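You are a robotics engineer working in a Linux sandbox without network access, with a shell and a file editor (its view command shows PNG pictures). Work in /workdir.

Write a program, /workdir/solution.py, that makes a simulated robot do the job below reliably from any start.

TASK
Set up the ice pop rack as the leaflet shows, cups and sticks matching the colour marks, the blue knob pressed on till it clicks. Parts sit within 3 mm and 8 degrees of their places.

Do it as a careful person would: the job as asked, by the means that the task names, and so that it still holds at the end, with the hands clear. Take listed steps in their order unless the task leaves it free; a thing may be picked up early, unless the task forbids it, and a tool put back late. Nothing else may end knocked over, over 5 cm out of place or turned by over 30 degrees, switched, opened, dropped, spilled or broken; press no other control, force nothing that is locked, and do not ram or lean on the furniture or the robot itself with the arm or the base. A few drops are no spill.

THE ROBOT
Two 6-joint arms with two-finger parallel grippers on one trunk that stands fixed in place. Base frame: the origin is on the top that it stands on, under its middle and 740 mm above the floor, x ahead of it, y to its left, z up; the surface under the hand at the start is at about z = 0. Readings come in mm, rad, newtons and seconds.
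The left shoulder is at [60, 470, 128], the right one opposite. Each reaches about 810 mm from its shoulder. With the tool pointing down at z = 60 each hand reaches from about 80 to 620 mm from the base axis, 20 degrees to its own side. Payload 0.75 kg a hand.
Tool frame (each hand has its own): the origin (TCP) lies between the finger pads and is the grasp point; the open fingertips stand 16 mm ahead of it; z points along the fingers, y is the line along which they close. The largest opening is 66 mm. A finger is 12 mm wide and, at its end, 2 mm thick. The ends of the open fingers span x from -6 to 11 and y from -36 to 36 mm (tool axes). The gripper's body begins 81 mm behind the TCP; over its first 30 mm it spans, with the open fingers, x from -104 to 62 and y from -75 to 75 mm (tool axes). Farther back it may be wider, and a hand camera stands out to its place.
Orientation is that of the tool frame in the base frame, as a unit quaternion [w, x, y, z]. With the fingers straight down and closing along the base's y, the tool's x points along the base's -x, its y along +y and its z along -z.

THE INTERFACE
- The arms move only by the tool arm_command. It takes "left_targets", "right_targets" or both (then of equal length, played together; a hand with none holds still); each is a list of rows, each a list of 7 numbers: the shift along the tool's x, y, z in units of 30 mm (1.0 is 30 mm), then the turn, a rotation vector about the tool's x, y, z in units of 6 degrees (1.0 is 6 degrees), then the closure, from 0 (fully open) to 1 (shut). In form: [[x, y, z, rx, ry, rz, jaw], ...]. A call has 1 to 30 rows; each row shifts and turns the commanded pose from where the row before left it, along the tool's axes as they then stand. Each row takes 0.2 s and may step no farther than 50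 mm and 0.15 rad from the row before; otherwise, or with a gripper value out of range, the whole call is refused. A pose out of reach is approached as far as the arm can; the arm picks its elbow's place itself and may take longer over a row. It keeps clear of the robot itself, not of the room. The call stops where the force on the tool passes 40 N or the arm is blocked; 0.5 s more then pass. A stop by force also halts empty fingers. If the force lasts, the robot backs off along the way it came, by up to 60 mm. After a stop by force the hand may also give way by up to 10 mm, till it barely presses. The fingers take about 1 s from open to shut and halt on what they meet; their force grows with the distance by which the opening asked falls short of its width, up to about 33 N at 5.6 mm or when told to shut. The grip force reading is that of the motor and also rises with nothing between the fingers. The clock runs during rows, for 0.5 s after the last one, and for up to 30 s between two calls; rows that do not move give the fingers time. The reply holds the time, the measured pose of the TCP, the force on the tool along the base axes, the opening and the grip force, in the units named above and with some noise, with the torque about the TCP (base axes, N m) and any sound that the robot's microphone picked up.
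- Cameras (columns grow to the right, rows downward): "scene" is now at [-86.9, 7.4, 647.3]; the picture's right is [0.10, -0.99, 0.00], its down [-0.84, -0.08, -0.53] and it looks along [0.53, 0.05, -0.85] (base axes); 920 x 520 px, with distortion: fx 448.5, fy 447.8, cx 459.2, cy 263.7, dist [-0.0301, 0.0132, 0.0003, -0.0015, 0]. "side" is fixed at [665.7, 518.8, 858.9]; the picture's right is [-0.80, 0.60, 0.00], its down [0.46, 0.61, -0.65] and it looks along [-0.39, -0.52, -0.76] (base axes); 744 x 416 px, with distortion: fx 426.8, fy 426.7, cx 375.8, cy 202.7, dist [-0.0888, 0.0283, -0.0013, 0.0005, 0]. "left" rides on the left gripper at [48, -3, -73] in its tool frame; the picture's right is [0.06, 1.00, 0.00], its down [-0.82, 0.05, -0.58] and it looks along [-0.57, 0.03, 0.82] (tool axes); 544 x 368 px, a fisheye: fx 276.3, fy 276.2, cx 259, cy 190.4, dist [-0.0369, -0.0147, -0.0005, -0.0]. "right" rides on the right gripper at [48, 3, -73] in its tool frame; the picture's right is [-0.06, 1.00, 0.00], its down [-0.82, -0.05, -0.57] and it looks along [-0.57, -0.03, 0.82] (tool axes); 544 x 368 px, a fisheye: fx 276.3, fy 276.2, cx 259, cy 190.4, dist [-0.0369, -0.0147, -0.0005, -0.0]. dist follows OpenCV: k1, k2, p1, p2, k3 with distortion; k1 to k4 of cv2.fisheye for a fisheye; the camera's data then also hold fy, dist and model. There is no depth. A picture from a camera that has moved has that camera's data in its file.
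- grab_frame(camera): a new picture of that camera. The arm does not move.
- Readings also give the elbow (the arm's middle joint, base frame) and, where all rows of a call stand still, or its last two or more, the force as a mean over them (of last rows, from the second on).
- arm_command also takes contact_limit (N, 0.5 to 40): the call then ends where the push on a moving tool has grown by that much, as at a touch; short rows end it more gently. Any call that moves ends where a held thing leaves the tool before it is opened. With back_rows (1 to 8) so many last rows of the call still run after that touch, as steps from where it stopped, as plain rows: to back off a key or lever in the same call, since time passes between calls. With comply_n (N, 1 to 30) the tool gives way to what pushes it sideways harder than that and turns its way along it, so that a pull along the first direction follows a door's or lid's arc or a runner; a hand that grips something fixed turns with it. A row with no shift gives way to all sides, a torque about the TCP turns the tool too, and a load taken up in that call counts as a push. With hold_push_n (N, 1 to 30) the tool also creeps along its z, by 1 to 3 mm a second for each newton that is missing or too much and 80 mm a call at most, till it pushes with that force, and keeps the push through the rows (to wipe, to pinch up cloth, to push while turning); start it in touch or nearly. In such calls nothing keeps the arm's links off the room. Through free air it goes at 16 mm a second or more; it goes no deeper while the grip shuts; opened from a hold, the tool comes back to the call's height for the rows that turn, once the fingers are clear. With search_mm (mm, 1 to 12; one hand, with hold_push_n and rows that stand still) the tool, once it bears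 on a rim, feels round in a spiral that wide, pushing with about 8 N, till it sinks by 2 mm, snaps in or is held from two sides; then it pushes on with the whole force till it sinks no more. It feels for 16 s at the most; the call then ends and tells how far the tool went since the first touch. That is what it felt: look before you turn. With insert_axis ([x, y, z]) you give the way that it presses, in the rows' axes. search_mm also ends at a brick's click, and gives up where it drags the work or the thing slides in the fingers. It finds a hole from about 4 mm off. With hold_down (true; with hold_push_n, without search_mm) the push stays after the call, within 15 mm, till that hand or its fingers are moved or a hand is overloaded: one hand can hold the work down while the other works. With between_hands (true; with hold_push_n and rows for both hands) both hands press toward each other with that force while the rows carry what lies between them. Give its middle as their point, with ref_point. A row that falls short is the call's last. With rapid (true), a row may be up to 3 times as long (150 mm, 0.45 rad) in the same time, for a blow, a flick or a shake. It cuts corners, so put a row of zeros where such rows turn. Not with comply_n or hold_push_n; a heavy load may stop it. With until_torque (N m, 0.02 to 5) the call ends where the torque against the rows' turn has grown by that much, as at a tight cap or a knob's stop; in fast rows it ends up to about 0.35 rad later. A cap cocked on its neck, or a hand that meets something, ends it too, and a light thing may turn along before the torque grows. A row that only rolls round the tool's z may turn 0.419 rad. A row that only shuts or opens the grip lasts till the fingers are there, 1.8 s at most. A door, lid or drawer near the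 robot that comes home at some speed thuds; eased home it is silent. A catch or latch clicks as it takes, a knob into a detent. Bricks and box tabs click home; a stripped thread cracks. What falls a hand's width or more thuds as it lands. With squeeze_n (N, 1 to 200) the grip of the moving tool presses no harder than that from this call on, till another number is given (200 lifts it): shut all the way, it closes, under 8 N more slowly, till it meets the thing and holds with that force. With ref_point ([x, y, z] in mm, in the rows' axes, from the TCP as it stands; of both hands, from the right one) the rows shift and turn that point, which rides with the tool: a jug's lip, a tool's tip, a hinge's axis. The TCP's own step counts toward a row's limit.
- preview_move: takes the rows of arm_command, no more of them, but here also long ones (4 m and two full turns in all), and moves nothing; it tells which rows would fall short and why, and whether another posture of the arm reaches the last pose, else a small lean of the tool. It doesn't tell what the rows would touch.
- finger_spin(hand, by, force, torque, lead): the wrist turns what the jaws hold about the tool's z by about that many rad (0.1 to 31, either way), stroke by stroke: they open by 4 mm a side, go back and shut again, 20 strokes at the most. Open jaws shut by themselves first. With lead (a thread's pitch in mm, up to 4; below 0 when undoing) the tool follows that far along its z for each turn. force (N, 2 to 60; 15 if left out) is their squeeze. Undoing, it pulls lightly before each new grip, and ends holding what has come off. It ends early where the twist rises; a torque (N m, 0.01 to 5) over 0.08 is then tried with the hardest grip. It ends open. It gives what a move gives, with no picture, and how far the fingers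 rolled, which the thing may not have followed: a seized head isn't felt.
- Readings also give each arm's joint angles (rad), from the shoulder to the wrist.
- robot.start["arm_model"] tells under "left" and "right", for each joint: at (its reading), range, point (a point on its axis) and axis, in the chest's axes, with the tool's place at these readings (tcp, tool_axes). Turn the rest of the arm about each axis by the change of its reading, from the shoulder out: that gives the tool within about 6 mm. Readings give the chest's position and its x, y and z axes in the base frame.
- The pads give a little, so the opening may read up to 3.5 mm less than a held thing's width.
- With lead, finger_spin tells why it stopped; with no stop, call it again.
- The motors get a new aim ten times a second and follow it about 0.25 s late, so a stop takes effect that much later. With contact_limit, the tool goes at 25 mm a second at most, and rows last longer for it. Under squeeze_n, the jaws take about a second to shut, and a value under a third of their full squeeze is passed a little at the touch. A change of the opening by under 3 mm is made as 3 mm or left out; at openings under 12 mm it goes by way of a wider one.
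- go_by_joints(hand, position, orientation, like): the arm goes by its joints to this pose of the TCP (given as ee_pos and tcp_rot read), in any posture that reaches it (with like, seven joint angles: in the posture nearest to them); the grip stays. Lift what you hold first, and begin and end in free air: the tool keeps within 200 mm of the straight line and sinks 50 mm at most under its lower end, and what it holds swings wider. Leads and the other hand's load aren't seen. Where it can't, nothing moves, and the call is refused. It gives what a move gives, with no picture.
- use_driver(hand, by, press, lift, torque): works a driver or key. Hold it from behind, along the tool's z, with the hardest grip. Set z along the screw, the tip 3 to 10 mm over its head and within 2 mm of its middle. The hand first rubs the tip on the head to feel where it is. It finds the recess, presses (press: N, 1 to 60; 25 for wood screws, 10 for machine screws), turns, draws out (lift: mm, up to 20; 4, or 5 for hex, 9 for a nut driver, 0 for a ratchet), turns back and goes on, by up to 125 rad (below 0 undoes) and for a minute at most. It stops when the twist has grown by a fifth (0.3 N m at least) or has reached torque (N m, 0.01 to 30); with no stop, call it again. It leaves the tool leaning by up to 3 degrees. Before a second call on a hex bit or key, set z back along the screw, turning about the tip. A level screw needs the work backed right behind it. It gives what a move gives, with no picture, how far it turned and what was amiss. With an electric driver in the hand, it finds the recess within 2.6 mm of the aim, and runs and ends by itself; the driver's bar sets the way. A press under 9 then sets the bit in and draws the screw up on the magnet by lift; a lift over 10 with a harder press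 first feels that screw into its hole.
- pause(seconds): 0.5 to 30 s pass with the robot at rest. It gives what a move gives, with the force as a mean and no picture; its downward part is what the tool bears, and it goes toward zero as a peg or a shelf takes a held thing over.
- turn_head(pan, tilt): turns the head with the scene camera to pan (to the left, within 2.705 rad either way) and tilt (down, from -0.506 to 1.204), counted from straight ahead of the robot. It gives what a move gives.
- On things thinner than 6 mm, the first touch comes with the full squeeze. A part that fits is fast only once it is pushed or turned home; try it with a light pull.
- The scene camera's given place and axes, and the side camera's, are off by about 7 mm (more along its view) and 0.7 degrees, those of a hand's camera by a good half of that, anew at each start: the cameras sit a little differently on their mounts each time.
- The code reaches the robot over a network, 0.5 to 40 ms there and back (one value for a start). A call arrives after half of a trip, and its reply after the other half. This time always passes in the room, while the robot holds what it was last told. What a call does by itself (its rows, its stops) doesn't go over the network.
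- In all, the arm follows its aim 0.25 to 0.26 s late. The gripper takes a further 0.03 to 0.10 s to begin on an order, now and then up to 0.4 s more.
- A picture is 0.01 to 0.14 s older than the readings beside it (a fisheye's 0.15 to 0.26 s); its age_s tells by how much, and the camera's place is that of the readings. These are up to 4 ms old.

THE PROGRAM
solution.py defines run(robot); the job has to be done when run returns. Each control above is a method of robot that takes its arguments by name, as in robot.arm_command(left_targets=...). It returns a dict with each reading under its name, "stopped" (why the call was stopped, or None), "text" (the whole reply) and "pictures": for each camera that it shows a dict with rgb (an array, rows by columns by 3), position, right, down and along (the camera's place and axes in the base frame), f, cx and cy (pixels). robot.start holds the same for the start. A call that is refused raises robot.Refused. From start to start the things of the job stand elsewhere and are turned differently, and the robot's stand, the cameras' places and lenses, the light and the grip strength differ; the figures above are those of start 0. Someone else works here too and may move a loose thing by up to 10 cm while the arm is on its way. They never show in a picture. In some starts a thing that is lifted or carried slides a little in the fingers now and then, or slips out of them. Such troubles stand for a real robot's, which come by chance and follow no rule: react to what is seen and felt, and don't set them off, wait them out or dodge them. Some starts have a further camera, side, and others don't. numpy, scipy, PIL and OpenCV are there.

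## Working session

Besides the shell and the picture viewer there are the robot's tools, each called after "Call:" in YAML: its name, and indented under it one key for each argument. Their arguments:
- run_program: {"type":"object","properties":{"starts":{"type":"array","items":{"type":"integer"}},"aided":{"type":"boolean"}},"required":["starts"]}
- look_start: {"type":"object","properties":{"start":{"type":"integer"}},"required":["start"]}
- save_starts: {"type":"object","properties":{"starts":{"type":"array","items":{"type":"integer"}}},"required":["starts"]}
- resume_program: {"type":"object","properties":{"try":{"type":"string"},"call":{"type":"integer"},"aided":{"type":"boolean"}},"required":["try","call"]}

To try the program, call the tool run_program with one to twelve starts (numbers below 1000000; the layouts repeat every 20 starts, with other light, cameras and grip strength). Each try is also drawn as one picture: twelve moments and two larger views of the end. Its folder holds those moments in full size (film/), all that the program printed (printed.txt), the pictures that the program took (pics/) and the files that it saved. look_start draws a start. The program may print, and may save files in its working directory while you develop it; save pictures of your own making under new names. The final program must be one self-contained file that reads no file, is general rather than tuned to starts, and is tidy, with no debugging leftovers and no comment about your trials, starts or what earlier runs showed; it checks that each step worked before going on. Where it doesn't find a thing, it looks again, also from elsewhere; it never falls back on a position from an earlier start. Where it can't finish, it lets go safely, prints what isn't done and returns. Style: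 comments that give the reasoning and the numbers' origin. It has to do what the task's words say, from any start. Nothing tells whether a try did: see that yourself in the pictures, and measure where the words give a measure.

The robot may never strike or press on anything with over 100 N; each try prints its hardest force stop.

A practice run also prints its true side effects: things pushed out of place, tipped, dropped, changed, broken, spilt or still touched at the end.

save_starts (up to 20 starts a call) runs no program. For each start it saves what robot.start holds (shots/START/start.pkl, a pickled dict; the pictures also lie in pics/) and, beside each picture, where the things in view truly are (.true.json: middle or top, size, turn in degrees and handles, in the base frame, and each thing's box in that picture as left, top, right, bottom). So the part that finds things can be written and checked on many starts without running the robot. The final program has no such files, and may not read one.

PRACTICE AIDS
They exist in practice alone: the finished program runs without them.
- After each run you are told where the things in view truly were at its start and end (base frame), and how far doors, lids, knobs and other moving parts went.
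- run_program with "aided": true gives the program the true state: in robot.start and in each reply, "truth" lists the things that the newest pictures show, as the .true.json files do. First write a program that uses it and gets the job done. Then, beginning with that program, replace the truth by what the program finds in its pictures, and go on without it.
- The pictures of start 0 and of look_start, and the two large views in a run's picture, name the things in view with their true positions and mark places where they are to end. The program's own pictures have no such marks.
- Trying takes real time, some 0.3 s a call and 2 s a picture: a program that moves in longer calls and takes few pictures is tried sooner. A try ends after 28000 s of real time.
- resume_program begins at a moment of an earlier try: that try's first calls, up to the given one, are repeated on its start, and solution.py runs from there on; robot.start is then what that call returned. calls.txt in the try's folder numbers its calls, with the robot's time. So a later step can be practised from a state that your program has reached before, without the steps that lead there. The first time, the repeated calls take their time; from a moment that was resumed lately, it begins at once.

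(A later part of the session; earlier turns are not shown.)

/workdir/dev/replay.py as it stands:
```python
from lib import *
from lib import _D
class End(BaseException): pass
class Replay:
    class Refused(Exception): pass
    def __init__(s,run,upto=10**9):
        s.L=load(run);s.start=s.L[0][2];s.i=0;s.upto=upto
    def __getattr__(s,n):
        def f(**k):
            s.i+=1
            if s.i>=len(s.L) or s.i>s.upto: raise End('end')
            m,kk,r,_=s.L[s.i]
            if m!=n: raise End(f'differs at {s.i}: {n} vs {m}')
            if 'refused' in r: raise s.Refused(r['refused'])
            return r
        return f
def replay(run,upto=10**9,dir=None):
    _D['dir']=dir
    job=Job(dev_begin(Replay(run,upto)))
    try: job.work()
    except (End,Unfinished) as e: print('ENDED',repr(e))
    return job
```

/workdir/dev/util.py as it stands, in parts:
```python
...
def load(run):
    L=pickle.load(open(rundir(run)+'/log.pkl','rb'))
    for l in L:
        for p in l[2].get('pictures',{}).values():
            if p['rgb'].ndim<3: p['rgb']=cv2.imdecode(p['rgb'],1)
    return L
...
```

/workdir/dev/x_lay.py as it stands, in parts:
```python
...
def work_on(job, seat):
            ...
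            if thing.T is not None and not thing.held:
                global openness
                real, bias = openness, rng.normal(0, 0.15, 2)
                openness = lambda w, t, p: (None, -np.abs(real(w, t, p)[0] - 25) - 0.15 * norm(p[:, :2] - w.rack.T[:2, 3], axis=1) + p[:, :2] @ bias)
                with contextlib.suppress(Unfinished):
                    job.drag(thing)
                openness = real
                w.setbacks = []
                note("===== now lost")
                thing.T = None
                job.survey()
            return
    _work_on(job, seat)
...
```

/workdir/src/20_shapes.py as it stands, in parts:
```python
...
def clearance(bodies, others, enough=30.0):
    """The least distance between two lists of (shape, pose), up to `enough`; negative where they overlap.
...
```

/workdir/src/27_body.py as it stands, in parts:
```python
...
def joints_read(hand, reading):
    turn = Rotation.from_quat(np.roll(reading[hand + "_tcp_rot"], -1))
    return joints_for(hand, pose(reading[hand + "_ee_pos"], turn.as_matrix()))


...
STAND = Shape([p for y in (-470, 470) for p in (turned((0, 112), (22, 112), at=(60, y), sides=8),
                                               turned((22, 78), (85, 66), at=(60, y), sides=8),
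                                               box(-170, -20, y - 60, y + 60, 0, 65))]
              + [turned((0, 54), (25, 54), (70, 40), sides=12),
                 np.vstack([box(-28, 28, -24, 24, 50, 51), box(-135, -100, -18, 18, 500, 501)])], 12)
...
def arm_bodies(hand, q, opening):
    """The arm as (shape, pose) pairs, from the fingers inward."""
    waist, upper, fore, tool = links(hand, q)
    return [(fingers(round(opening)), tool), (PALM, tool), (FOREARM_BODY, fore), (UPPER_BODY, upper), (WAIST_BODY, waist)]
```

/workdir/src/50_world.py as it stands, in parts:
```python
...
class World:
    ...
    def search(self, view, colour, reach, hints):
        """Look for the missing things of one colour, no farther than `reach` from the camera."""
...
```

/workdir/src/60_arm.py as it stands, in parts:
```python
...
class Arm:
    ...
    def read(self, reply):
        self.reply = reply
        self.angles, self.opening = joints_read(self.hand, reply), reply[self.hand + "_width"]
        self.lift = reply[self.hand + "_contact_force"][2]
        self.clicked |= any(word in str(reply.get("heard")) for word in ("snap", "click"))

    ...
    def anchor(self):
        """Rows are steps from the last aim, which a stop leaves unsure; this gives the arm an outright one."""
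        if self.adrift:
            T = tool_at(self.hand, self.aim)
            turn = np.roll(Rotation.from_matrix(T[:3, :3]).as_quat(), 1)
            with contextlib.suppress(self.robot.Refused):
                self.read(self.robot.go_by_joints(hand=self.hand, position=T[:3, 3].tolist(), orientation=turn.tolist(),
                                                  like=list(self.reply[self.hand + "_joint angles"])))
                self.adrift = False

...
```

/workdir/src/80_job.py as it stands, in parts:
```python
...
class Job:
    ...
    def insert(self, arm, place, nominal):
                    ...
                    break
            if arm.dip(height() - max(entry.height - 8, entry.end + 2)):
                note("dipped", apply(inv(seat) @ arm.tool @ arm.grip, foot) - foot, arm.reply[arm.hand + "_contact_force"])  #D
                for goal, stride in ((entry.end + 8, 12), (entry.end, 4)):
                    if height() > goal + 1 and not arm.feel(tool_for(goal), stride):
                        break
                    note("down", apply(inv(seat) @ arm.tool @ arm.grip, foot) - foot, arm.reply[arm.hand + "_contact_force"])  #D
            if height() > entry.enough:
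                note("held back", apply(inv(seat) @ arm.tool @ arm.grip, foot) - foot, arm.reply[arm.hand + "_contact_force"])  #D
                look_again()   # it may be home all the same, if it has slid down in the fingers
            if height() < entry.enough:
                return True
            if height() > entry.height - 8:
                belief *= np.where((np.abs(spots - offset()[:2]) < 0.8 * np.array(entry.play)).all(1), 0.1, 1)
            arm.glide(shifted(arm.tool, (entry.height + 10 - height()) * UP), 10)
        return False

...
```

```bash
cd /workdir; grep -v feel runs/018_start15/notes.txt | tail -12 | cut -c1-200; grep -m6 feel runs/018_start15/notes.txt;  cat /tmp/n17.txt
```

```text
[18 58s] survey lost []
[18 58s] ===== LAY the red cup [168.36 -28.2   17.45] left 52 -50
[21 87s] hover [143.86 252.59  37.39] tilt 0 true off [ 0.86 -3.41  0.39] 0
[21 87s] seen off by [-0.84 -0.74  0.38  0.61 -0.54  0.02]
[23 89s] near [143.9  252.1   37.28] tilt 0 true off [ 0.9  -3.9   0.28] 0
[23 89s] seen off by [-0.09  0.49 -0.11 -0.01  0.01 -0.08]
[29 96s] at grasp [ -0.19 -51.9  -29.8   -2.07  -3.45  -0.77]
[29 96s] ===== drag the red cup [143.9  252.1   37.28] left [159.38 -42.71   0.  ] [ 0.  0. -1.]
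[32 99s] hover [144.38 252.89  37.5 ] tilt 0 true off [ 1.38 -3.11  0.5 ] 0
[127 220s] pressed [-223.17   48.34 -180.      0.64   -0.14   -0.61] [-11.7, 6.3, -7.2]
[128 220s] REFUSED arm_command row 1 steps farther than a row can; nothing moved
[129 223s] real 213.51 cpu 43.81 pictures 10
[28 94s] feel 7.00 -1.28 59.57 [ 2.53 -1.67  6.16] [1.4, 2.0, -0.7]
[29 96s] feel 14.00 -0.17 59.57 [ 1.95 -1.25  2.91] [10.1, 2.5, -0.1]
[37 115s] feel 3.00 289.64 398.28 [-234.61 -183.71    2.83] [11.4, 1.2, 0.6]
[38 116s] feel 6.00 291.32 398.28 [-235.26 -185.42    3.09] [5.6, 1.5, -2.0]
[39 118s] feel 9.00 292.88 398.28 [-235.42 -187.44    3.68] [-2.9, 2.5, -2.9]
[40 119s] feel 12.00 293.24 398.28 [-233.5  -189.88    5.95] [-5.2, 2.7, -4.5]
[18 59s] LAY red cup [ 121.8 -161.64 27.38] left 32 -40
[21 88s] hover [ 94.28 227.22 38.04] tilt 0 T [ 2.28 -5.78 1.04] 0
[40 116s] drag red cup [ 89.64 -181.5 24.32] right [ 31.82 -31.82 0. ] [-0. 0. -1.]
[44 130s] hover [ 92.58 -179.69 20.7 ] tilt 83 T [ 4.58 -1.69 -2.3 ] 84
[52 141s] dragged [ 1.89 -1.08 -0.34 -0.01 -0. -0.01] [1.8, 13.6, 10.1]
[54 143s] hover [ 121.91 -212.9 21.26] tilt 83 T [ 4.91 -2.9 -1.74] 84
[56 148s] red cup [ 122.03 -213.69 22.87] 108 [('right', 19, 60, 10.1), ('left', 52, 0, 1.0)]
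[58 172s] hover [ 121.33 -212.75 22.54] tilt 83 T [ 4.33 -2.75 -0.46] 84
[66 181s] red cup [ 121.31 -212.69 22.91] 108 [('right', 19, 60, 12.9), ('left', 52, 0, 1.0)]
[68 198s] hover [ 121.37 -212.82 22.7 ] tilt 83 T [ 4.37 -1.82 -0.3 ] 84
[76 207s] red cup [ 120.99 -212.85 22.88] 108 [('right', 19, 60, 15.4), ('left', 52, 0, 1.0)]
[78 226s] hover [ 121.2 -212.21 22.94] tilt 83 T [ 5.2 -2.21 -0.06] 84
[87 237s] red cup [ 120.3 -212.69 22.71] 108 [('right', 19, 60, 17.9), ('left', 52, 0, 1.0)]
[89 257s] hover [ 120.84 -212.7 23.16] tilt 83 T [ 4.84 -1.7 0.16] 84
[98 268s] red cup [ 120.25 -212.72 21.72] 108 [('right', 19, 60, 20.5), ('left', 52, 0, 1.0)]
[100 292s] hover [ 120.14 -211.6 22.94] tilt 83 T [ 4.14 -1.6 -0.06] 84
[109 302s] red cup [ 120.26 -211.72 22.92] 108 [('right', 19, 60, 22.6), ('left', 52, 0, 1.0)]
[111 319s] hover [ 120.22 -212.12 23.13] tilt 83 T [ 4.22 -2.12 0.13] 84
[120 330s] red cup [ 120.33 -212.02 23.1 ] 108 [('right', 19, 60, 25.2), ('left', 52, 0, 1.0)]
[122 354s] hover [ 120.02 -212.33 23.02] tilt 83 T [ 4.02 -2.33 0.02] 84
[130 364s] red cup [ 120.31 -212.37 22.8 ] 108 [('right', 19, 60, 27.9), ('left', 52, 0, 1.0)]
[132 389s] hover [ 120.18 -212.53 23.21] tilt 83 T [ 4.18 -1.53 0.21] 84
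[141 400s] red cup [ 119.18 -213.33 22.33] 108 [('right', 19, 60, 30.4), ('left', 52, 0, 1.0)]
[143 430s] hover [ 120.33 -212.96 23.22] tilt 83 T [ 4.33 -1.96 0.22] 84
[152 442s] red cup [ 120.08 -212.69 23.04] 108 [('right', 19, 60, 32.9), ('left', 52, 0, 1.0)]
[154 472s] hover [ 119.65 -212.41 22.82] tilt 83 T [ 4.65 -1.41 -0.18] 84
[163 483s] red cup [ 119.75 -212.51 22.91] 108 [('right', 19, 60, 35.4), ('left', 52, 0, 1.0)]
[165 511s] hover [ 120. -212.88 23.78] tilt 83 T [ 5. -1.88 0.78] 84
[174 522s] red cup [ 119.55 -213.37 22.62] 108 [('right', 32, -90, 1.1), ('right', 32, -40, 3.8), ('left', 52, 0, 1.0)]
[177 559s] hover [ 119.42 -212.83 21.55] tilt 83 T [ 4.42 -1.83 -1.45] 84
[193 584s] red cup [129.44 -18.97 24.7 ] 108 [('right', 32, -40, 3.9), ('left', 52, 0, 1.0)]
[195 595s] hover [126.84 -19.93 23.53] tilt 83 T [ 2.84 -2.93 0.53] 84
[214 626s] red cup [130.15 -20.11 39.77] 108 [('left', 52, 0, 1.0)]
[217 636s] hover [128.39 -24.15 38.1 ] tilt 2 T [ 3.39 -6.15 1.1 ] 0
[245 671s] yellow cup [414.36 475. 37. ] 70 [('left', 52, 0, 1.0)]
[247 676s] hover [412.66 476.72 36.72] tilt 0 T [ 4.66 -1.28 -0.28] 0
[275 712s] LAY green cup [ 58.2 201.64 27.38] left 32 -40
[277 720s] hover [451.49 370.89 34.54] tilt 0 T [ 3.49 -2.11 -2.46] 0
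[294 746s] drag green cup [ 90.79 220.89 23.79] left [-23.29 -86.93 0. ] [ 0. -0. -1.]
[296 753s] hover [ 92.87 221.57 20.83] tilt 83 T [ 3.87 -6.43 -2.17] 84
[302 764s] dragged [-0.32 -4.78 9.04 -0.03 -0.01 0. ] [2.3, 11.5, -0.6]
[304 766s] hover lost ['green cup']
[306 771s] green cup [134.96 234.15 22.87] 32 [('left', 32, -50, 4.4), ('left', 52, 0, 1.0)]
[308 782s] hover [133.23 230.88 23.56] tilt 83 T [ 3.23 -7.12 0.56] 84
[325 809s] green cup [ 90.18 239.54 38.4 ] 32 [('left', 52, 0, 1.0)]
[327 814s] hover [ 93.22 240.84 38.47] tilt 1 T [ 4.22 -5.16 1.47] 0
[353 848s] yellow cup [95.4 94.57 38.35] -32 [('right', 52, 10, 1.5)]
[356 859s] hover [ 97.82 101.11 39.51] tilt 1 T [ 5.82 -0.89 2.51] 0
[384 894s] LAY green cup [ 71.64 191.8 17.45] left 52 50
[387 904s] hover [428. -78.8 34.3] tilt 1 T [ 2. -5.8 -2.7] 0
[405 933s] drag green cup [ 90.38 157.82 14.4 ] left [ -0. -105. 0.] [ 0. -0. -1.]
[407 941s] hover [ 93.52 159.64 14.36] tilt 84 T [ 3.52 -5.36 1.36] 84
[413 952s] dragged [ 4.69 -2.74 -0.26 -0.01 -0.01 0.02] [-0.3, 15.3, 14.4]
[415 954s] hover [92.14 56.73 15.37] tilt 84 T [ 3.14 -4.27 2.37] 84
[417 959s] green cup [93.89 58.34 12.94] -70 [('left', 52, 40, 4.6)]
[420 976s] hover [88.81 54.12 15.25] tilt 84 T [-0.19 -6.88 2.25] 84
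[449 1016s] red cup [419.87 291.93 32.57] -108 [('left', 52, -30, 2.8)]
[451 1023s] hover [415.31 291.85 34.91] tilt 0 T [ 4.31 -2.15 -2.09] 0
[479 1060s] guide [220.23 -7.65 21.12] 0 [('left', 56, 10, 0.1)]
[482 1068s] hover [219.97 -8.27 19.21] tilt 0 T [ 2.97 -4.27 1.21] 0
[508 1102s] LAY knob [142.36 -60. 16.02] right 26 -30
[511 1112s] hover [137.44 -93.83 17.37] tilt 0 T [ 4.44 -1.83 4.37] 0
[527 1135s] drag knob [129.71 -59.63 14.05] right [25.98 15. 0. ] [-0. 0. -1.]
[529 1143s] hover [129.56 -59.24 12.52] tilt 72 T [ 5.56 -2.24 0.52] 73
[536 1153s] dragged [ 1.56 5.17 15.14 0.03 -0.01 0.01] [-4.3, -15.5, -0.3]
[538 1154s] hover [142.37 -56.31 4.72] tilt 0 T [ 5.37 -3.31 -8.28] 180
[540 1160s] knob [137.36 -54.93 13. ] 0 [('left', 26, 10, 0.1)]
[542 1168s] hover [139.77 -57.14 15.46] tilt 179 T [ 2.77 -4.14 2.46] 180
[542 1168s] knob [139.77 -57.14 15.46] 0 [('right', 26, -130, 5.2), ('left', 26, -40, 3.9), ('left', 26, 10, 0.0)]
[545 1209s] hover [142.32 -54.67 14.94] tilt 177 T [ 5.32 -1.67 1.94] 180
[558 1225s] knob [142.2 -53.85 14.28] 0 [('left', 26, -130, 5.5), ('left', 26, 50, 4.0), ('left', 26, 10, 0.0)]
[562 1269s] hover [138.88 -57.88 13.8 ] tilt 177 T [ 1.88 -4.88 0.8 ] 180
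[581 1298s] knob [ 88.49 139.82 14.51] 0 [('left', 26, 50, 4.0), ('left', 26, 10, 0.0)]
[584 1309s] hover [ 83.51 137.77 15.15] tilt 92 T [ 1.51 -6.23 2.15] 94
[600 1333s] knob [ 90.04 141.57 13.01] 0 [('left', 26, 10, 0.0)]
[602 1340s] hover [ 90.36 140.67 16.65] tilt 0 T [ 3.36 -4.33 3.65] 0
[635 1376s] LAY red stick [111. 103.63 6. ] right 24 -50
[638 1385s] hover [ 234.72 -322.04 48.34] tilt 0 T [ 1.72 -1.04 0.34] 0
[656 1414s] drag red stick [ 90.49 142.58 9.08] left [150. 0. 0.] [ 0. -0. -1.]
[659 1427s] hover [ 87.96 139.26 5.08] tilt 89 T [ 2.96 -5.74 -0.92] 90
[666 1441s] dragged [10.38 4.57 2.01 0. -0.01 0.01] [-11.7, 10.4, 18.2]
[668 1442s] hover [229.57 135.27 5.88] tilt 89 T [ 3.57 -4.73 -0.12] 90
[670 1448s] red stick [230.88 136.99 6. ] 108 [('left', 24, 110, 2.3), ('left', 24, 50, 9.6)]
[672 1465s] hover [229.26 135.42 6.66] tilt 90 T [ 3.26 -4.58 0.66] 90
[690 1493s] red stick [ 88.84 138.64 7.97] 108 [('left', 24, 50, 8.7)]
[692 1498s] hover [ 84.75 137.64 8.09] tilt 90 T [-0.25 -6.36 2.09] 90
[720 1534s] LAY yellow stick [166.37 -1. 6. ] right 24 -50
[723 1545s] hover [ 227.94 -272.23 50.3 ] tilt 0 T [ 3.94 -2.23 2.3 ] 0
[740 1572s] drag yellow stick [128.61 20.25 8.57] left [ 7.76 -28.98 0. ] [ 0. 0. -1.]
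[744 1586s] hover [126.98 17.59 4.68] tilt 93 T [ 2.98 -4.41 -1.32] 90
[753 1598s] dragged [ 2.04 -2.46 0.69 -0.01 -0. 0. ] [-4.9, 19.4, 17.6]
[755 1600s] hover [134.49 -9.22 7.2 ] tilt 93 T [ 3.49 -4.22 1.2 ] 90
[757 1606s] yellow stick [136.01 -7.67 6. ] 70 [('left', 24, 90, 0.8), ('left', 24, 50, 9.6)]
[759 1626s] hover [133.78 -9.36 6.21] tilt 90 T [ 2.78 -4.36 0.21] 90
[775 1653s] yellow stick [ 88.91 140.33 8.35] 70 [('left', 24, 50, 8.6)]
[777 1658s] hover [ 86.49 139.46 7.8 ] tilt 90 T [ 0.49 -6.54 1.8 ] 90
[785 1667s] yellow stick [ 86.41 139.47 7.81] 70 [('left', 24, -50, 11.0)]
[788 1688s] hover [ 85.14 138.9 8.04] tilt 90 T [-0.86 -7.1 2.04] 90
[847 1756s] LAY green stick [ 53.63 161. 6. ] left 24 50
[850 1764s] hover [ 214.69 -222.83 49.77] tilt 0 T [ 1.69 -3.83 1.77] 0
[868 1794s] drag green stick [ 89.41 137.5 8.97] left [-30. -51.96 0. ] [ 0. 0. -1.]
[870 1802s] hover [ 92.93 138.56 7.86] tilt 90 T [ 2.93 -5.44 1.86] 90
[877 1812s] dragged [-2.88 -0.57 0.43 0.01 -0. 0.02] [4.1, 15.6, 18.1]
[879 1814s] hover [66.8 85.91 9.24] tilt 90 T [ 2.8 -6.09 3.24] 90
[881 1820s] green stick [69.78 88.79 6. ] 32 [('right', 24, -100, 1.6), ('right', 24, 50, 9.8)]
[883 1844s] hover [69.08 90.48 9.54] tilt 90 T [ 5.08 -1.52 3.54] 90
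[898 1867s] green stick [ 90.84 -120.1 8.5 ] 32 [('right', 24, 50, 8.9)]
[901 1877s] hover [ 90.98 -119.14 8.56] tilt 90 T [ 4.98 -1.14 2.56] 90
[941 1928s] LAY yellow stick [109. -96.37 6. ] right 24 -40
[944 1937s] hover [ 368.06 -239.9 49.47] tilt 0 T [ 3.06 -2.9 1.47] 0
[963 1969s] drag yellow stick [135.47 -57.22 9.16] right [-116.67 -116.67 0. ] [-0.22 -0.13 -0.97]
[965 1977s] hover [135.72 -57.82 6.43] tilt 90 T [ 3.72 -2.82 0.43] 90
[973 1992s] dragged [-4.45 -2.33 -0.98 -0.01 0. -0. ] [3.3, 13.4, 6.5]
[975 1994s] hover [ 23.32 -171.37 6.02] tilt 90 T [ 4.32 -2.37 0.02] 90
[977 1999s] yellow stick [ 23.7 -171.79 6. ] -32 [('right', 24, -110, 1.8), ('right', 24, 50, 9.9)]
[979 2020s] hover [ 23.45 -171.31 7.12] tilt 92 T [ 4.45 -2.31 1.12] 90
[995 2040s] yellow stick [ 91.53 -119.81 8.07] -32 [('right', 24, 50, 9.0)]
[998 2050s] hover [ 92.04 -118.44 7.78] tilt 91 T [ 5.04 -0.44 1.78] 90
[998 2050s] yellow stick [ 92.04 -118.44 7.78] -32 [('right', 24, -50, 12.1)]
[1001 2075s] hover [ 92.49 -117.6 6.82] tilt 90 T [5.49 0.4 0.82] 90
[1070 2153s] LAY green stick [471. -36.37 6. ] right 24 -60
[1072 2158s] hover [ 353.94 -341.2 48.2 ] tilt 0 T [ 1.94 -1.2 0.2 ] 0
[1091 2193s] drag green stick [451.21 -0.03 8.29] right [ -60. -103.92 0. ] [-0.25 0.43 -0.87]
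[1094 2205s] hover [449.89 1.1 7.06] tilt 90 T [ 2.89 -1.9 1.06] 90
[1101 2218s] dragged [ 0.41 -1.51 -2.71 -0. 0.01 -0.01] [14.7, 11.0, 8.7]
[1103 2219s] hover [ 392.83 -102.84 10.42] tilt 90 T [ 3.83 -3.84 4.42] 90
[1105 2224s] survey lost ['green stick']
[1106 2224s] survey lost ['green stick']
[1109 2231s] hunt lost []
[1109 2231s] drag green stick [ 392.88 -101.1 7.44] right [52.5 90.93 0. ] [-0.13 0.22 -0.97]
[1112 2250s] hover [ 392.72 -102.52 6.58] tilt 86 T [ 3.72 -3.52 0.58] 90
[1119 2263s] dragged [-3.61 5.62 -2.01 0.01 0. 0. ] [-20.7, -21.5, 17.5]
[1121 2265s] hover [448.18 -18.19 8.77] tilt 90 T [ 5.18 -4.19 2.77] 90
[1121 2265s] green stick [448.18 -18.19 8.77] -70 [('right', 24, 60, 11.9)]
[1124 2290s] hover [446.95 -16.52 7.08] tilt 90 T [ 3.95 -2.52 1.08] 90
[1159 2334s] LAY red stick [166.37 -39. 6. ] right 24 -50
[1162 2343s] hover [ 359.42 -289.98 48.06] tilt 0 T [ 1.42 -0.98 0.06] 0
[1179 2380s] drag red stick [130.14 -59.43 8.34] right [ 0. 75. 0.] [-0. 0. -1.]
[1181 2388s] hover [130.19 -59.93 5.95] tilt 90 T [ 5.19 -1.93 -0.05] 90
[1188 2399s] dragged [-1.37 0.42 -0.45 0. 0. -0. ] [-2.0, -21.5, 15.5]
[1190 2401s] hover [133.16 14.98 7.22] tilt 90 T [ 6.16 -2.02 1.22] 90
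[1192 2407s] red stick [132.56 13.7 6. ] -108 [('right', 24, -90, 0.8), ('right', 24, 50, 9.9)]
[1195 2434s] hover [132.45 14.95 7.18] tilt 90 T [ 5.45 -2.05 1.18] 90
[1212 2461s] red stick [ 89.7 -120.45 8.03] -108 [('right', 24, 50, 8.9)]
[1215 2470s] hover [ 90.11 -119.1 7.94] tilt 90 T [ 5.11 -0.1 1.94] 90
```

```bash
cd /workdir; awk -F'[][ ]' '($2>=58 && $2<=66)||($2>=777&&$2<=785)||($2>=998&&$2<=999)||($2>=545&&$2<=558)' runs/018_start17/notes.txt | cut -c1-170; cat > /tmp/t3.py <<'E'
from grab import *
L=load('18/15')
for n in range(19,39):
    m,k,r,_=L[n]
    if 'left_ee_pos' in r: print(n,m,len(k.get('left_targets',[])),r['left_ee_pos'],joints_read('left',r),np.array(r['left_joint angles']),r['stopped'])
    else: print(n,m)
E
dev/py /tmp/t3.py
```

```text
[58 172s] hover [ 121.33 -212.75   22.54] tilt 83 true off [ 4.33 -2.75 -0.46] 84
[58 172s] seen off by [ 0.43  0.5  -0.16  1.02  0.18  0.24]
[60 174s] near [ 121.31 -212.69   22.91] tilt 83 true off [ 4.31 -2.69 -0.09] 84
[60 174s] seen off by [-0.2  -0.02  0.06  0.13  0.27 -0.1 ]
[61 176s] feel 7.00 7.53 21.73 [-1.64 -1.09 -7.3 ] [1.9, 2.4, 5.9]
[62 177s] feel 14.00 15.10 21.73 [ -4.22  -2.23 -14.34] [2.1, 1.7, 7.0]
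[63 178s] feel 20.64 21.79 21.73 [ -6.86  -4.15 -20.26] [1.9, 2.3, 6.1]
[63 178s] at grasp [ 0.19  0.3  -0.07 -0.15 -0.26 -0.01]
[64 179s] width 21.70 [ 0.3   0.39  0.03 -0.13 -0.25  0.1 ]
[66 181s] ===== the red cup [ 121.31 -212.69   22.91] 108 [('right', 19, 60, 12.9), ('left', 52, 0, 1.0)]
[545 1209s] hover [142.32 -54.67  14.94] tilt 177 true off [ 5.32 -1.67  1.94] 180
[545 1209s] seen off by [ 0.06  4.45  0.46 -3.91  0.18 -0.01]
[547 1211s] near [142.2  -53.85  14.28] tilt 177 true off [ 5.2  -0.85  1.28] 180
[547 1211s] seen off by [0.68 0.35 0.69 0.39 0.06 0.  ]
[549 1214s] feel 7.00 7.42 19.15 [ 3.69  4.89 -4.36] [-0.8, -11.5, 4.6]
[550 1215s] feel 14.00 13.87 19.15 [ 7.05  8.49 -8.52] [-0.3, -10.6, 4.8]
[551 1216s] feel 19.28 17.63 19.15 [  9.01  10.59 -10.96] [-2.3, -15.4, 9.5]
[552 1217s] feel 20.79 18.26 19.15 [  9.3   11.48 -10.97] [-3.4, -16.0, 10.8]
[553 1218s] feel 21.79 19.14 19.15 [  9.78  12.77 -10.87] [-4.0, -15.2, 10.1]
[553 1218s] at grasp [ 0.87 -2.89 -1.58 -0.49  0.05 -0.38]
[558 1225s] ===== the knob [142.2  -53.85  14.28] 0 [('left', 26, -130, 5.5), ('left', 26, 50, 4.0), ('left', 26, 10, 0.0)]
[777 1658s] hover [ 86.49 139.46   7.8 ] tilt 90 true off [ 0.49 -6.54  1.8 ] 90
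[777 1658s] seen off by [ 2.13 -0.83  1.65  0.39  0.23  0.21]
[779 1659s] near [ 86.41 139.47   7.81] tilt 90 true off [ 0.41 -6.53  1.81] 90
[779 1659s] seen off by [ 0.08 -0.05  0.07  0.09  0.07 -0.  ]
[780 1661s] feel 7.00 5.98 22.07 [ 2.91 -2.35 -4.71] [-3.1, 1.3, 6.0]
[781 1662s] feel 14.00 13.37 22.07 [  6.04  -4.98 -11.01] [-1.5, -1.0, 4.6]
[782 1663s] feel 21.00 19.35 22.07 [  8.37 -10.14 -14.85] [2.9, 11.4, 7.4]
[783 1664s] feel 23.72 19.91 22.07 [  8.43 -11.42 -14.97] [-3.3, 12.1, 11.2]
[784 1665s] feel 25.88 20.17 22.07 [  8.44 -11.91 -15.07] [-5.4, 14.9, 16.9]
[784 1665s] at grasp [ 4.17  4.46 -1.47  0.86 -0.02  0.23]
[785 1667s] ===== the yellow stick [ 86.41 139.47   7.81] 70 [('left', 24, -50, 11.0)]
[998 2050s] hover [  92.04 -118.44    7.78] tilt 91 true off [ 5.04 -0.44  1.78] 90
[998 2050s] seen off by [-0.51 -1.32 -1.45  1.39 -0.37  2.15]
[998 2050s] ===== the yellow stick [  92.04 -118.44    7.78] -32 [('right', 24, -50, 12.1)]
19 arm_command 0 [244.9, 482.0, 226.9] [-0.02 -0.57  2.1   0.08  1.64 -0.03] [ 0.02 -0.57  0.    2.09 -0.08  1.64  0.03] None
20 arm_command 20 [138.4, 313.5, 98.7] [-0.14 -0.71  2.84 -0.88  1.22 -1.16] [ 0.14 -0.71  0.    2.83  0.88  1.22  1.16] None
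21 grab_frame
22 arm_command 5 [138.1, 312.7, 97.7] [-0.15 -0.71  2.84 -0.88  1.21 -1.16] [ 0.14 -0.71  0.    2.84  0.88  1.22  1.16] None
23 grab_frame
24 arm_command 3 [134.6, 318.4, 95.2] [-0.12 -0.71  2.84 -0.85  1.25 -1.17] [ 0.12 -0.7   0.    2.84  0.85  1.25  1.16] None
25 arm_command 3 [134.2, 320.7, 94.4] [-0.11 -0.71  2.84 -0.83  1.25 -1.17] [ 0.11 -0.7   0.    2.84  0.83  1.25  1.16] None
26 arm_command 3 [133.7, 323.5, 93.0] [-0.1  -0.71  2.84 -0.82  1.26 -1.18] [ 0.1  -0.7   0.    2.84  0.82  1.26  1.18] None
27 arm_command 4 [133.6, 325.1, 91.8] [-0.08 -0.7   2.84 -0.82  1.27 -1.15] [ 0.07 -0.7   0.    2.84  0.82  1.27  1.15] None
28 arm_command 3 [135.6, 323.1, 97.9] [-0.05 -0.67  2.83 -0.84  1.31 -1.16] [ 0.05 -0.67  0.    2.83  0.84  1.31  1.16] None
29 arm_command 3 [135.3, 323.7, 94.7] [-0.07 -0.68  2.83 -0.83  1.28 -1.17] [ 0.07 -0.68  0.    2.83  0.83  1.28  1.17] None
30 arm_command 30 [106.1, 320.3, 114.7] [-0.1  -0.67  2.8  -0.81  1.47 -1.09] [ 0.1  -0.66  0.    2.8   0.81  1.47  1.09] None
31 arm_command 3 [107.5, 320.9, 113.8] [-0.1  -0.62  2.79 -0.81  1.47 -1.02] [ 0.1  -0.62  0.    2.79  0.81  1.47  1.02] None
32 grab_frame
33 arm_command 30 [107.7, 322.0, 112.9] [-0.1  -0.62  2.79 -0.8   1.47 -1.03] [ 0.1  -0.62  0.    2.79  0.8   1.47  1.03] None
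34 arm_command 30 [254.7, 239.8, 172.4] [-0.4  -0.19  2.16 -0.79  1.33  0.05] [ 0.39 -0.19  0.    2.16  0.79  1.33 -0.05] None
35 arm_command 1 [255.0, 239.7, 172.3] [-0.4  -0.19  2.16 -0.79  1.33  0.05] [ 0.39 -0.19  0.    2.16  0.79  1.33 -0.05] None
36 arm_command 18 [397.0, 558.3, 127.3] [0.22 0.04 1.86 0.06 1.27 1.07] [-0.22  0.04  0.    1.86 -0.06  1.27 -1.07] None
37 arm_command 10 [159.5, 378.3, 126.4] [-0.01 -0.48  2.52 -0.47  1.57  0.26] [ 0.01 -0.47  0.    2.52  0.47  1.57 -0.26] None
38 arm_command 3 [158.9, 376.6, 126.6] [-0.02 -0.48  2.52 -0.48  1.57  0.25] [ 0.02 -0.47  0.    2.52  0.48  1.57 -0.25] None
```

```bash
cd /workdir; cat > /tmp/t3.py <<'E'
from grab import *
import collections,re
L=load('18/15')
for n in (20,22,24,28,30,33,36): print(n,L[n][2]['text'].split('time_s')[0][:600],[k for k in L[n][2] if not k.startswith(('left','right'))])
C=collections.Counter()
for f in sorted(glob.glob('/workdir/runs/01[1-8]_*/log.pkl')):
    L=pickle.load(open(f,'rb'))
    for n,(m,k,r,_) in enumerate(L):
        if m=='arm_command' and 'text' in r:
            t=r['text'].split('time_s')[0].strip()
            if t and '018_start15' not in f: C[f.split('/')[3],re.sub(r'[\d.]+','#',t)[:150]]+=1
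for k,v in C.items(): print(k,v)
E
dev/py /tmp/t3.py; grep -h -A14 "=====.*', \(39\|19\), [-0-9]*, [0-9.]*), (.*" runs/01[1-8]*/notes.txt | egrep "=====|width" | cut -c1-150 | awk '/=====/{l=$0} /width/{print l; print $0}' | grep -A1 "\[('[a-z]*', \(39\|19\)" | grep width | cut -c1-30 | head -30
```

```text
20  ['stopped', 'text', 'time_s', 'chest position', 'chest axes', 'head pan, tilt', 'truth', 'pictures']
22  ['stopped', 'text', 'time_s', 'chest position', 'chest axes', 'head pan, tilt', 'truth', 'pictures']
24  ['stopped', 'text', 'time_s', 'chest position', 'chest axes', 'head pan, tilt', 'truth', 'pictures']
28  ['stopped', 'text', 'time_s', 'chest position', 'chest axes', 'head pan, tilt', 'truth', 'pictures']
30  ['stopped', 'text', 'time_s', 'chest position', 'chest axes', 'head pan, tilt', 'truth', 'pictures']
33  ['stopped', 'text', 'time_s', 'chest position', 'chest axes', 'head pan, tilt', 'truth', 'pictures']
36  ['stopped', 'text', 'time_s', 'chest position', 'chest axes', 'head pan, tilt', 'truth', 'pictures']
[64 179s] width 21.70 [ 0.3   
[74 205s] width 21.70 [ 0.46 -
[85 235s] width 21.30 [ 0.22  
[96 265s] width 21.30 [ 0.93 -
[107 300s] width 21.30 [ 0.53 
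[118 327s] width 21.30 [ 0.61 
[128 361s] width 21.30 [ 0.72 
[139 398s] width 21.30 [ 0.3  
[150 439s] width 21.70 [ 0.08 
[161 480s] width 21.70 [-0.18 
[172 519s] width 21.70 [ 0.08 
[320 639s] width 42.50 [-0.39 
[330 671s] width 42.50 [-0.25 
[341 700s] width 42.50 [-0.81 
[352 732s] width 42.20 [-1.03 
[363 765s] width 42.70 [-0.65 
[374 797s] width 39.60 [-0.37 
```

```bash
cd /workdir; cat > /tmp/t3.py <<'E'
from grab import *
import collections,re
L=load('18/15')
print(L[22][2]['text'][:1500].split('truth')[0]);print(L[22][1]['left_targets'][:2]);print(L[0][2]['arm_model']['left'] if 'arm_model' in L[0][2] else '')
for f in sorted(glob.glob('/workdir/runs/01[4-8]_*/log.pkl')):
    L=pickle.load(open(f,'rb'));Q=[]
    for n,(m,k,r,_) in enumerate(L):
        if m=='arm_command' and 'text' in r:
            h='left' if 'left_targets' in k else 'right';Q.append(joints_read(h,r))
    Q=np.array(Q);print(f.split('/')[3],Q.min(0),Q.max(0),Q[Q[:,2].argmax()])
E
dev/py /tmp/t3.py | cut -c1-900
```

```text
time_s: 88.8
left_ee_pos: [138.1, 312.7, 97.7]
left_tcp_rot: [-0.304, -0.601, 0.696, -0.249]
left_contact_force: [-0.7, 4.0, 5.9]
left_torque: [-0.15, 0.2, -0.23]
left_width: 66.1
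left_finger_force: 0.0
left_joint angles: [0.145, -0.712, 0.0, 2.84, 0.881, 1.216, 1.155]
left_elbow: [-89.1, 492.0, 393.9]
left hand out of reach, approached as far as the arm can: row 2 (row 2: the arm would meet the robot's body; short by 11.0 mm and 0.0 rad)
right_ee_pos: [254.1, -464.4, 229.2]
right_tcp_rot: [0.021, 0.017, 1.0, 0.014]
right_contact_force: [7.5, -1.2, 2.7]
right_torque: [0.06, -0.16, 0.03]
right_width: 33.9
right_finger_force: 0.1
right_joint angles: [0.003, -0.578, 0.0, 2.093, 0.026, 1.585, 0.037]
right_elbow: [-54.0, -469.9, 411.8]
left joints allow a turn about the tool's z of: [0.524, 0.0]
chest position: [-0.0, 0.1, 128.0]
chest axes: [[1.0, 0.0, 0.0], [0.0, 1.0, 0.0], [0.0, 0.0, 1.0]]
head pan, tilt: [0.01, 1.049]
[[-0.043153787562065796, 0.018970411388512312, 0.03852725467161046, -0.09828233197807756, -0.007227680264228772, -0.031431150260050694, 0.0], [0.023593040005272313, -0.026051026367120755, 0.35611703608218287, -0.016016319514863042, 0.04639307209458333, 0.011968092949344554, 0.0]]
{'at': [0.88523, 0.19548, 0.0, 1.20969, 0.00035, 1.74865, 0.88349], 'range': [[-3.05433, 3.05433], [-1.81514, 1.22173], [0.0, 0.0], [0.03491, 3.10669], [-3.05433, 3.05433], [-1.8326, 2.19911], [-3.05433, 3.05433]], 'point': [[60.0, 470.0, -48.0], [60.0, 470.0, 0.0], [60.0, 470.0, 0.0], [133.9, 379.7, 282.8], [258.8, 227.0, 315.7], [321.2, 150.7, 332.2], [320.4, 151.6, 227.5]], 'axis': [[0.0, 0.0, -1.0], [0.774, 0.6332, 0.0], [0.0, 0.0, 0.0], [0.774, 0.6332, 0.0], [-0.6245, 0.7634, -0.1649], [0.774, 0.6331, -0.0003], [0.0079, -0.0092, 0.9999]], 'slides': [False, False, False, False, False, False, False], 'tcp': [319.7, 152.5, 132.5], 'tool_axes': [[-1.0, 0.0009, 0.0071], [0.0009, 1.0, 0.0092], [-0.0071, 0.0092, -0.9999]]}
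014_start10 [-1.37 -0.57  0.79 -0.47  0.9  -2.43] [1.52 0.74 2.52 0.56 1.63 1.12] [-0.07 -0.42  2.52 -0.11  1.14 -0.67]
014_start11 [-1.38 -0.58  0.42 -0.47  0.85 -2.49] [1.54 0.9  2.54 0.64 1.83 1.59] [-0.05 -0.37  2.54  0.64  0.97 -1.76]
014_start12 [-1.79 -0.57  0.54 -0.49  0.68 -2.46] [1.47 0.87 2.42 0.62 1.62 2.06] [-1.74 -0.3   2.42  0.22  1.09  1.16]
014_start14 [-1.84 -0.58  0.36 -0.55  0.79 -2.58] [1.21 0.92 2.49 0.67 1.71 1.09] [-1.83 -0.4   2.49 -0.01  1.04 -0.98]
014_start16 [-1.48 -0.58  0.36 -0.56  0.75 -2.46] [1.5  0.91 2.48 0.63 1.86 1.23] [ 0.6  -0.4   2.48  0.15  1.   -1.06]
014_start17 [-1.36 -0.58  0.49 -0.48  0.93 -2.64] [1.56 0.8  2.1  0.5  1.76 1.  ] [-0.   -0.57  2.1   0.    1.62 -0.  ]
014_start18 [-1.42 -0.59  0.53 -0.56  0.66 -2.44] [1.44 0.84 2.5  0.66 1.78 1.36] [ 1.38 -0.13  2.5  -0.5   0.66  1.36]
014_start19 [-1.36 -0.73  0.61 -0.6   0.92 -1.68] [1.43 0.92 2.64 0.59 1.78 2.38] [-0.07 -0.63  2.64  0.01  1.01 -0.75]
014_start2 [-1.48 -0.58  0.29 -0.48  0.67 -2.5 ] [1.51 0.97 2.56 0.62 2.13 2.48] [ 1.38 -0.43  2.56  0.12  0.7  -0.21]
014_start3 [-1.37 -0.58  0.37 -0.55  0.55 -2.41] [1.42 0.87 2.5  1.07 2.07 2.51] [-0.81 -0.41  2.5   0.01  1.04 -0.62]
014_start8 [-1.47 -0.58  0.46 -0.46  0.69 -2.54] [1.4  0.89 2.52 0.58 1.8  2.1 ] [ 0.1  -0.45  2.52  0.21  1.05 -1.41]
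014_start9 [-1.48 -0.59  0.48 -0.46  0.8  -2.56] [1.33 0.87 2.53 0.63 1.78 1.97] [ 0.28 -0.46  2.53  0.23  1.03 -1.42]
015_start16 [-0.77 -0.58  0.21 -0.18  1.46 -0.7 ] [0.95 0.89 2.09 0.15 2.2  0.87] [ 0.01 -0.58  2.09 -0.02  1.64  0.01]
016_start20 [-1.42 -0.58  0.67 -0.45  0.62 -2.57] [1.42 0.77 2.43 0.54 1.78 0.96] [ 0.23 -0.34  2.43  0.25  1.01 -1.41]
016_start21 [-1.73 -0.61  0.25 -0.46  0.84 -2.89] [1.55 0.83 2.57 0.59 1.8  1.82] [-0.31 -0.5   2.57 -0.15  1.11  1.81]
016_start23 [-1.34 -0.57  0.51 -0.56  0.55 -2.39] [1.12 0.86 2.5  1.1  1.83 2.47] [-0.79 -0.41  2.5  -0.01  1.04 -0.59]
016_start24 [-1.56 -0.61  0.46 -0.5   0.61 -1.61] [1.5  0.82 2.57 0.65 1.84 1.44] [ 0.42 -0.53  2.57  0.19  1.08 -1.43]
016_start26 [-1.4  -0.61  0.5  -0.46  0.81 -2.46] [1.45 0.87 2.58 0.63 1.78 1.55] [-0.47 -0.53  2.58 -0.01  1.11  1.55]
016_start29 [-1.48 -0.57  0.48 -0.46  0.8  -2.56] [1.33 0.82 2.52 0.63 1.77 1.43] [ 0.27 -0.47  2.52  0.23  1.03 -1.41]
016_start30 [-1.37 -0.57  0.7  -0.47  0.71 -2.42] [1.51 0.75 2.51 0.58 1.64 1.11] [-0.07 -0.42  2.51 -0.11  1.15 -0.67]
016_start32 [-1.8  -0.58  0.54 -0.49  0.62 -2.45] [1.46 0.85 2.46 0.63 1.93 1.32] [ 0.15 -0.37  2.46  0.22  0.99 -1.4 ]
016_start33 [-1.37 -0.57  0.43 -0.36  0.78 -2.55] [1.52 0.82 2.53 0.62 1.77 1.64] [-0.29 -0.46  2.53  0.17  1.08 -1.56]
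016_start35 [-1.49 -0.6   0.64 -0.56  0.48 -2.5 ] [1.45 0.79 2.63 0.69 1.71 1.51] [ 0.98 -0.27  2.63  0.44  0.48 -0.88]
016_start37 [-1.44 -0.59  0.51 -0.51  0.83 -2.63] [1.56 0.81 2.44 0.68 1.76 1.  ] [ 0.58 -0.35  2.44  0.21  1.   -1.26]
016_start38 [-1.34 -0.59  0.46 -0.55  0.64 -2.44] [1.44 0.88 2.5  0.67 1.7  1.32] [ 1.36 -0.13  2.5  -0.48  0.64  1.32]
017_start21 [-1.51 -0.77  0.84 -1.04  0.39 -2.58] [1.61 0.86 2.75 1.35 1.93 2.19] [ 0.21 -0.56  2.75  0.9   0.58  1.72]
018_start15 [-0.97 -0.71  1.1  -0.88  1.05 -1.18] [1.11 0.41 2.84 0.47 2.18 1.16] [-0.08 -0.7   2.84 -0.82  1.27 -1.15]
018_start17 [-2.16 -0.59  0.42 -2.09  0.41 -2.68] [1.97 1.1  2.66 1.65 2.06 2.64] [-1.85 -0.15  2.66  1.18  0.5   1.32]
018_start4 [-2.3  -0.59  0.68 -2.13  0.32 -2.61] [2.15 0.93 2.73 1.5  1.89 2.92] [ 2.05  0.01  2.73 -1.9   0.89  2.8 ]
018_start8 [-1.91 -0.66  0.74 -2.54  0.29 -2.92] [1.65 0.98 2.83 1.52 2.   2.82] [-0.65 -0.15  2.83 -1.28  0.79 -0.7 ]
```

```bash
cd /workdir; cat > /tmp/t3.py <<'E'
from grab import *
import collections,re
L=load('18/15');print(list(L[22][2]))
C=collections.Counter()
for f in sorted(glob.glob('/workdir/runs/01[1-8]_*/log.pkl')):
    L=pickle.load(open(f,'rb'));seen=0
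    for n,(m,k,r,_) in enumerate(L):
        if m in('arm_command','go_by_joints') and 'text' in r:
            for l in r['text'].split('\n'):
                C[re.sub(r'left|right','H',re.sub(r'[-\d.]+','#',l.split(':')[0]))[:60]]+=1
                if 'out of reach' in l and seen<4:
                    seen+=1;h=l.split()[0];print(f.split('/')[3],n,len(k.get(h+'_targets',[])),joints_read(h,r),r[h+'_ee_pos'],l[l.index('can:')+4:][:170])
print(C)
E
dev/py /tmp/t3.py | cut -c1-1500
```

```text
['stopped', 'text', 'time_s', 'left_ee_pos', 'left_tcp_rot', 'left_contact_force', 'left_torque', 'left_width', 'left_finger_force', 'left_joint angles', 'left_elbow', 'left hand out of reach, approached as far as the arm can', 'right_ee_pos', 'right_tcp_rot', 'right_contact_force', 'right_torque', 'right_width', 'right_finger_force', 'right_joint angles', 'right_elbow', "left joints allow a turn about the tool's z of", 'chest position', 'chest axes', 'head pan, tilt', 'truth', 'pictures']
018_start15 22 5 [-0.15 -0.71  2.84 -0.88  1.21 -1.16] [138.1, 312.7, 97.7]  row 2 (row 2: the arm would meet the robot's body; short by 11.0 mm and 0.0 rad)
018_start15 24 3 [-0.12 -0.71  2.84 -0.85  1.25 -1.17] [134.6, 318.4, 95.2]  row 2 (row 2: the arm would meet the robot's body; short by 24.0 mm and 0.035 rad)
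018_start15 25 3 [-0.11 -0.71  2.84 -0.83  1.25 -1.17] [134.2, 320.7, 94.4]  row 2 (row 2: the arm would meet the robot's body; short by 19.0 mm and 0.035 rad)
018_start15 26 3 [-0.1  -0.71  2.84 -0.82  1.26 -1.18] [133.7, 323.5, 93.0]  row 2 (row 2: the arm would meet the robot's body; short by 19.0 mm and 0.052 rad)
Counter({'H_ee_pos': 36654, 'H_tcp_rot': 36654, 'H_contact_force': 36654, 'H_torque': 36654, 'H_width': 36654, 'H_finger_force': 36654, 'H_joint angles': 36654, 'H_elbow': 36654, 'time_s': 18327, 'chest position': 18327, 'chest axes': 18327, 'head pan, tilt': 18327, "H joints allow a turn about the tool's z of": 18242, 'H_mean force': 2540, 'stops so far': 961, 'heard': 36, 'stopped in row # (H hand)': 9, 'H hand out of reach, approached as far as the arm can': 8})
```

```bash
cd /workdir; cat > dev/t_trouble.py <<'E'
# python t_trouble.py RUN... : the stages that did not go as planned
import sys,glob,re
for r in sys.argv[1:]:
  r,*s=r.split('/')
  for f in sorted(glob.glob(f'/workdir/runs/{int(r):03d}_start{s[0] if s else "*"}/notes.txt')):
    txt=open(f).read();st=re.split(r'(?m)^(?=.*=====)',txt);out=[];n=0;held=0
    for k,b in enumerate(st):
        L=[re.sub(r' +',' ',l) for l in b.strip().split('\n')]
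        bad=[l for l in L if re.search(r"CHECK FAILED|SLIPPED|no way|hunt|stop |REFUSED|lost \['|FAILED",l)]
        h=sum('held back' in l for l in L);held+=h
        if k and 'drag' not in L[0] and 'now lost' not in L[0]:
            n+=1
            if not any(' grip ' in l or 'SLIPPED' in l for l in L): bad+=['  NOT TAKEN: '+' | '.join(l.split('] ',1)[1] for l in L[1:] if re.search('seen off|at grasp|width|check',l))[-200:]]
        if 'drag' in L[0]:
            d=[l for l in L if 'dragged' in l]
            if not d or abs(float(d[0].split('[')[2].split()[2]))>4: bad+=d or ['  not dragged']
        if h>2: bad.append(f'  held back {h} times')
        if bad: out+=[L[0][:150].replace('===== ','')]+['     '+l[:230] for l in bad]
    last=txt.strip().split('\n')[-1]
    print('#',f.split('/')[3],n,'stages',held,'held back',last.split(']')[0]+']');[print('  ',o) for o in out]
E
python dev/t_trouble.py 18/4 18/8; cat > /tmp/t3.py <<'E'
from lib import *
for h,q in (('left',(-0.15,-0.71,2.84,-0.88,1.21,-1.16)),('left',(-0.08,-0.7,2.84,-0.82,1.27,-1.15)),('left',(-0.65,-0.15,2.83,-1.28,0.79,-0.7)),('right',(0.21,-0.56,2.75,0.9,0.58,1.72)),('left',(-0.07,-0.63,2.64,0.01,1.01,-0.75))):
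    b=arm_bodies(h,np.array(q),66);print([clearance(b[i:i+1],b[j:j+1],99) for i in (1,2) for j in (3,4)],clearance(b[:3],[(STAND,np.eye(4))],99))
E
dev/py /tmp/t3.py
```

```text
# 018_start4 37 stages 0 held back [953 1888s]
   [300 588s] drag the red cup [ 9.86 -282.78 12.94] right [52.5 90.93 0. ] [-0.18 -0.18 -0.97]
        [308 618s] dragged [ 0.97 1.4 6.02 0.01 0. -0. ] [-1.9, -12.0, -1.8]
   [310 619s] the red cup [ 25.68 -254.17 39.53] -108 [('right', 52, 0, 1.0)]
          NOT TAKEN: seen off by [ 6.44 -8.09 -58.62 83.31 0.71 2.44]
   [312 624s] the red cup [ 33.69 -281.77 13.44] -108 [('right', 39, 50, 5.3), ('right', 52, 0, 1.1)]
          NOT TAKEN: seen off by [ 0.38 -1.69 0.38 0.33 0.27 0.03] | seen off by [ 0.39 -1.05 0.04 0.77 0.07 0.09] | at grasp [ 0.09 -0.39 -0.08 -0.16 -0.1 -0.09] | width 42.50 [-0.39 0.26 0.48 0.09 -0.13 -0.05]
   [322 641s] the red cup [ 32.89 -281.45 11.48] -108 [('right', 39, 50, 7.9), ('right', 52, 0, 1.1)]
          NOT TAKEN: seen off by [-0.81 -0.89 -0.77 -0.69 -0.07 -0.11] | seen off by [ 0.45 -0.89 0.03 0.58 0.02 0.04] | at grasp [ 0.26 -0.74 -0.06 -0.27 -0.22 -0.05] | width 42.50 [-0.25 -0.08 0.48 0.03 -0.16 -0.02]
   [332 674s] the red cup [ 33.43 -281.77 11.57] -108 [('right', 39, 50, 10.5), ('right', 52, 0, 1.0)]
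          NOT TAKEN: seen off by [-0.94 -0.96 -1.03 -0.77 -0.17 -0.07] | seen off by [ 0.45 -1.13 0.14 0.52 0.18 0.02] | at grasp [-0.36 0.13 0.13 0.06 -0.15 -0.35] | width 42.50 [-0.81 0.49 0.3 0.23 -0.22 -0.15]
   [343 702s] the red cup [ 34.18 -282.1 11.25] -108 [('right', 39, 50, 13.0), ('right', 52, 0, 1.0)]
          NOT TAKEN: seen off by [-1.08 -0.16 -0.74 -0.67 -1.02 -0.19] | seen off by [ 0.17 -1.65 -0.33 0.81 0.33 0.07] | at grasp [-0.83 0.02 0.62 -0.13 0.05 0.3 ] | width 42.20 [-1.03 0.45 0.79 0.02 0.08 0.32]
   [354 735s] the red cup [ 34.98 -282.63 11.41] -108 [('right', 39, 50, 15.5), ('right', 52, 0, 1.0)]
          NOT TAKEN: seen off by [-1.27 -0.67 -1.07 -0.51 -0.71 -0.03] | seen off by [ 0.28 -1.29 0.52 0.66 -0.08 0.11] | at grasp [-0.53 -1.14 -0.09 -0.06 0.22 0.2 ] | width 42.70 [-0.65 -0.83 0.09 0. 0.31 0.19]
   [460 927s] drag the knob [ 89.28 178.94 13.84] left [ 75. 129.9 0. ] [ 0. -0. -1.]
        [471 949s] hover lost ['the knob']
        [469 947s] dragged [ 2.04 -3.81 5.83 -0.02 -0.01 0. ] [4.3, -10.3, -5.9]
   [536 1054s] drag the red stick [ 88.5 -141.26 9.06] right [ 42.71 159.38 0. ] [-0.13 -0.22 -0.97]
          not dragged
   [751 1505s] the yellow stick [110.92 -61.08 8.65] -32 [('right', 24, 50, 9.0)]
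          NOT TAKEN: seen off by [-4.95 -2.33 -3.3 6.19 -0.51 -2.37]
# 018_start8 30 stages 6 held back [1018 1814s]
   [37 113s] drag the red cup [ 89.32 219.92 12.68] left [90. 0. 0.] [ 0. 0. -1.]
        [45 131s] dragged [ 3.5 -2.76 5.96 -0.02 -0.01 0. ] [-6.3, 7.6, -0.6]
   [276 538s] drag the green cup [ 179.98 -138.98 12.94] right [-31.06 115.91 0. ] [-0. 0. -1.]
        [287 574s] hover lost ['the green cup']
        [285 572s] dragged [ 2.17 4.91 16.86 0.04 -0.01 -0. ] [-3.0, -18.3, -0.7]
   [394 748s] drag the knob [149.7 40.2 10.65] left [ 42.43 -42.43 0. ] [ 0. 0. -1.]
        [404 768s] dragged [ 1.75 -8.47 19.48 -0.04 -0.02 -0.01] [-5.6, 15.6, 0.7]
   [527 987s] the red stick [149.74 120.67 5.06] 108 [('left', 24, 50, 9.7)]
        [566 1042s] CHECK FAILED
   [566 1042s] the red stick [381.71 58.97 80.15] 108 [('left', 24, 10, 0.2)]
          NOT TAKEN: check the red stick [ 1.03 -2.35 -3.94] 0.97 4.60 2.88
   [748 1378s] the yellow stick [201.29 -62.61 6. ] -32 [('right', 24, -40, 12.6)]
          held back 5 times
[np.float64(2.0530612728755813), np.float64(-19.35041776833868), np.float64(-32.09226798070014), np.float64(27.182608007058974)] 10.125477579332184
[np.float64(-4.732972115016594), np.float64(-23.590305721885798), np.float64(-32.50246380255329), np.float64(26.72517063571763)] 4.076021564922101
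[np.float64(45.35101309223745), np.float64(26.11013056361999), np.float64(-29.161708624761246), np.float64(29.92204935923141)] 9.202001966732825
[np.float64(49.660227063779246), np.float64(38.5153359838321), np.float64(-32.35100934765402), np.float64(41.74387139790599)] 31.51491548739577
[np.float64(45.50350392162896), np.float64(32.100954787179525), np.float64(-27.55760160453849), np.float64(84.40438431723595)] 37.42701438999679
```

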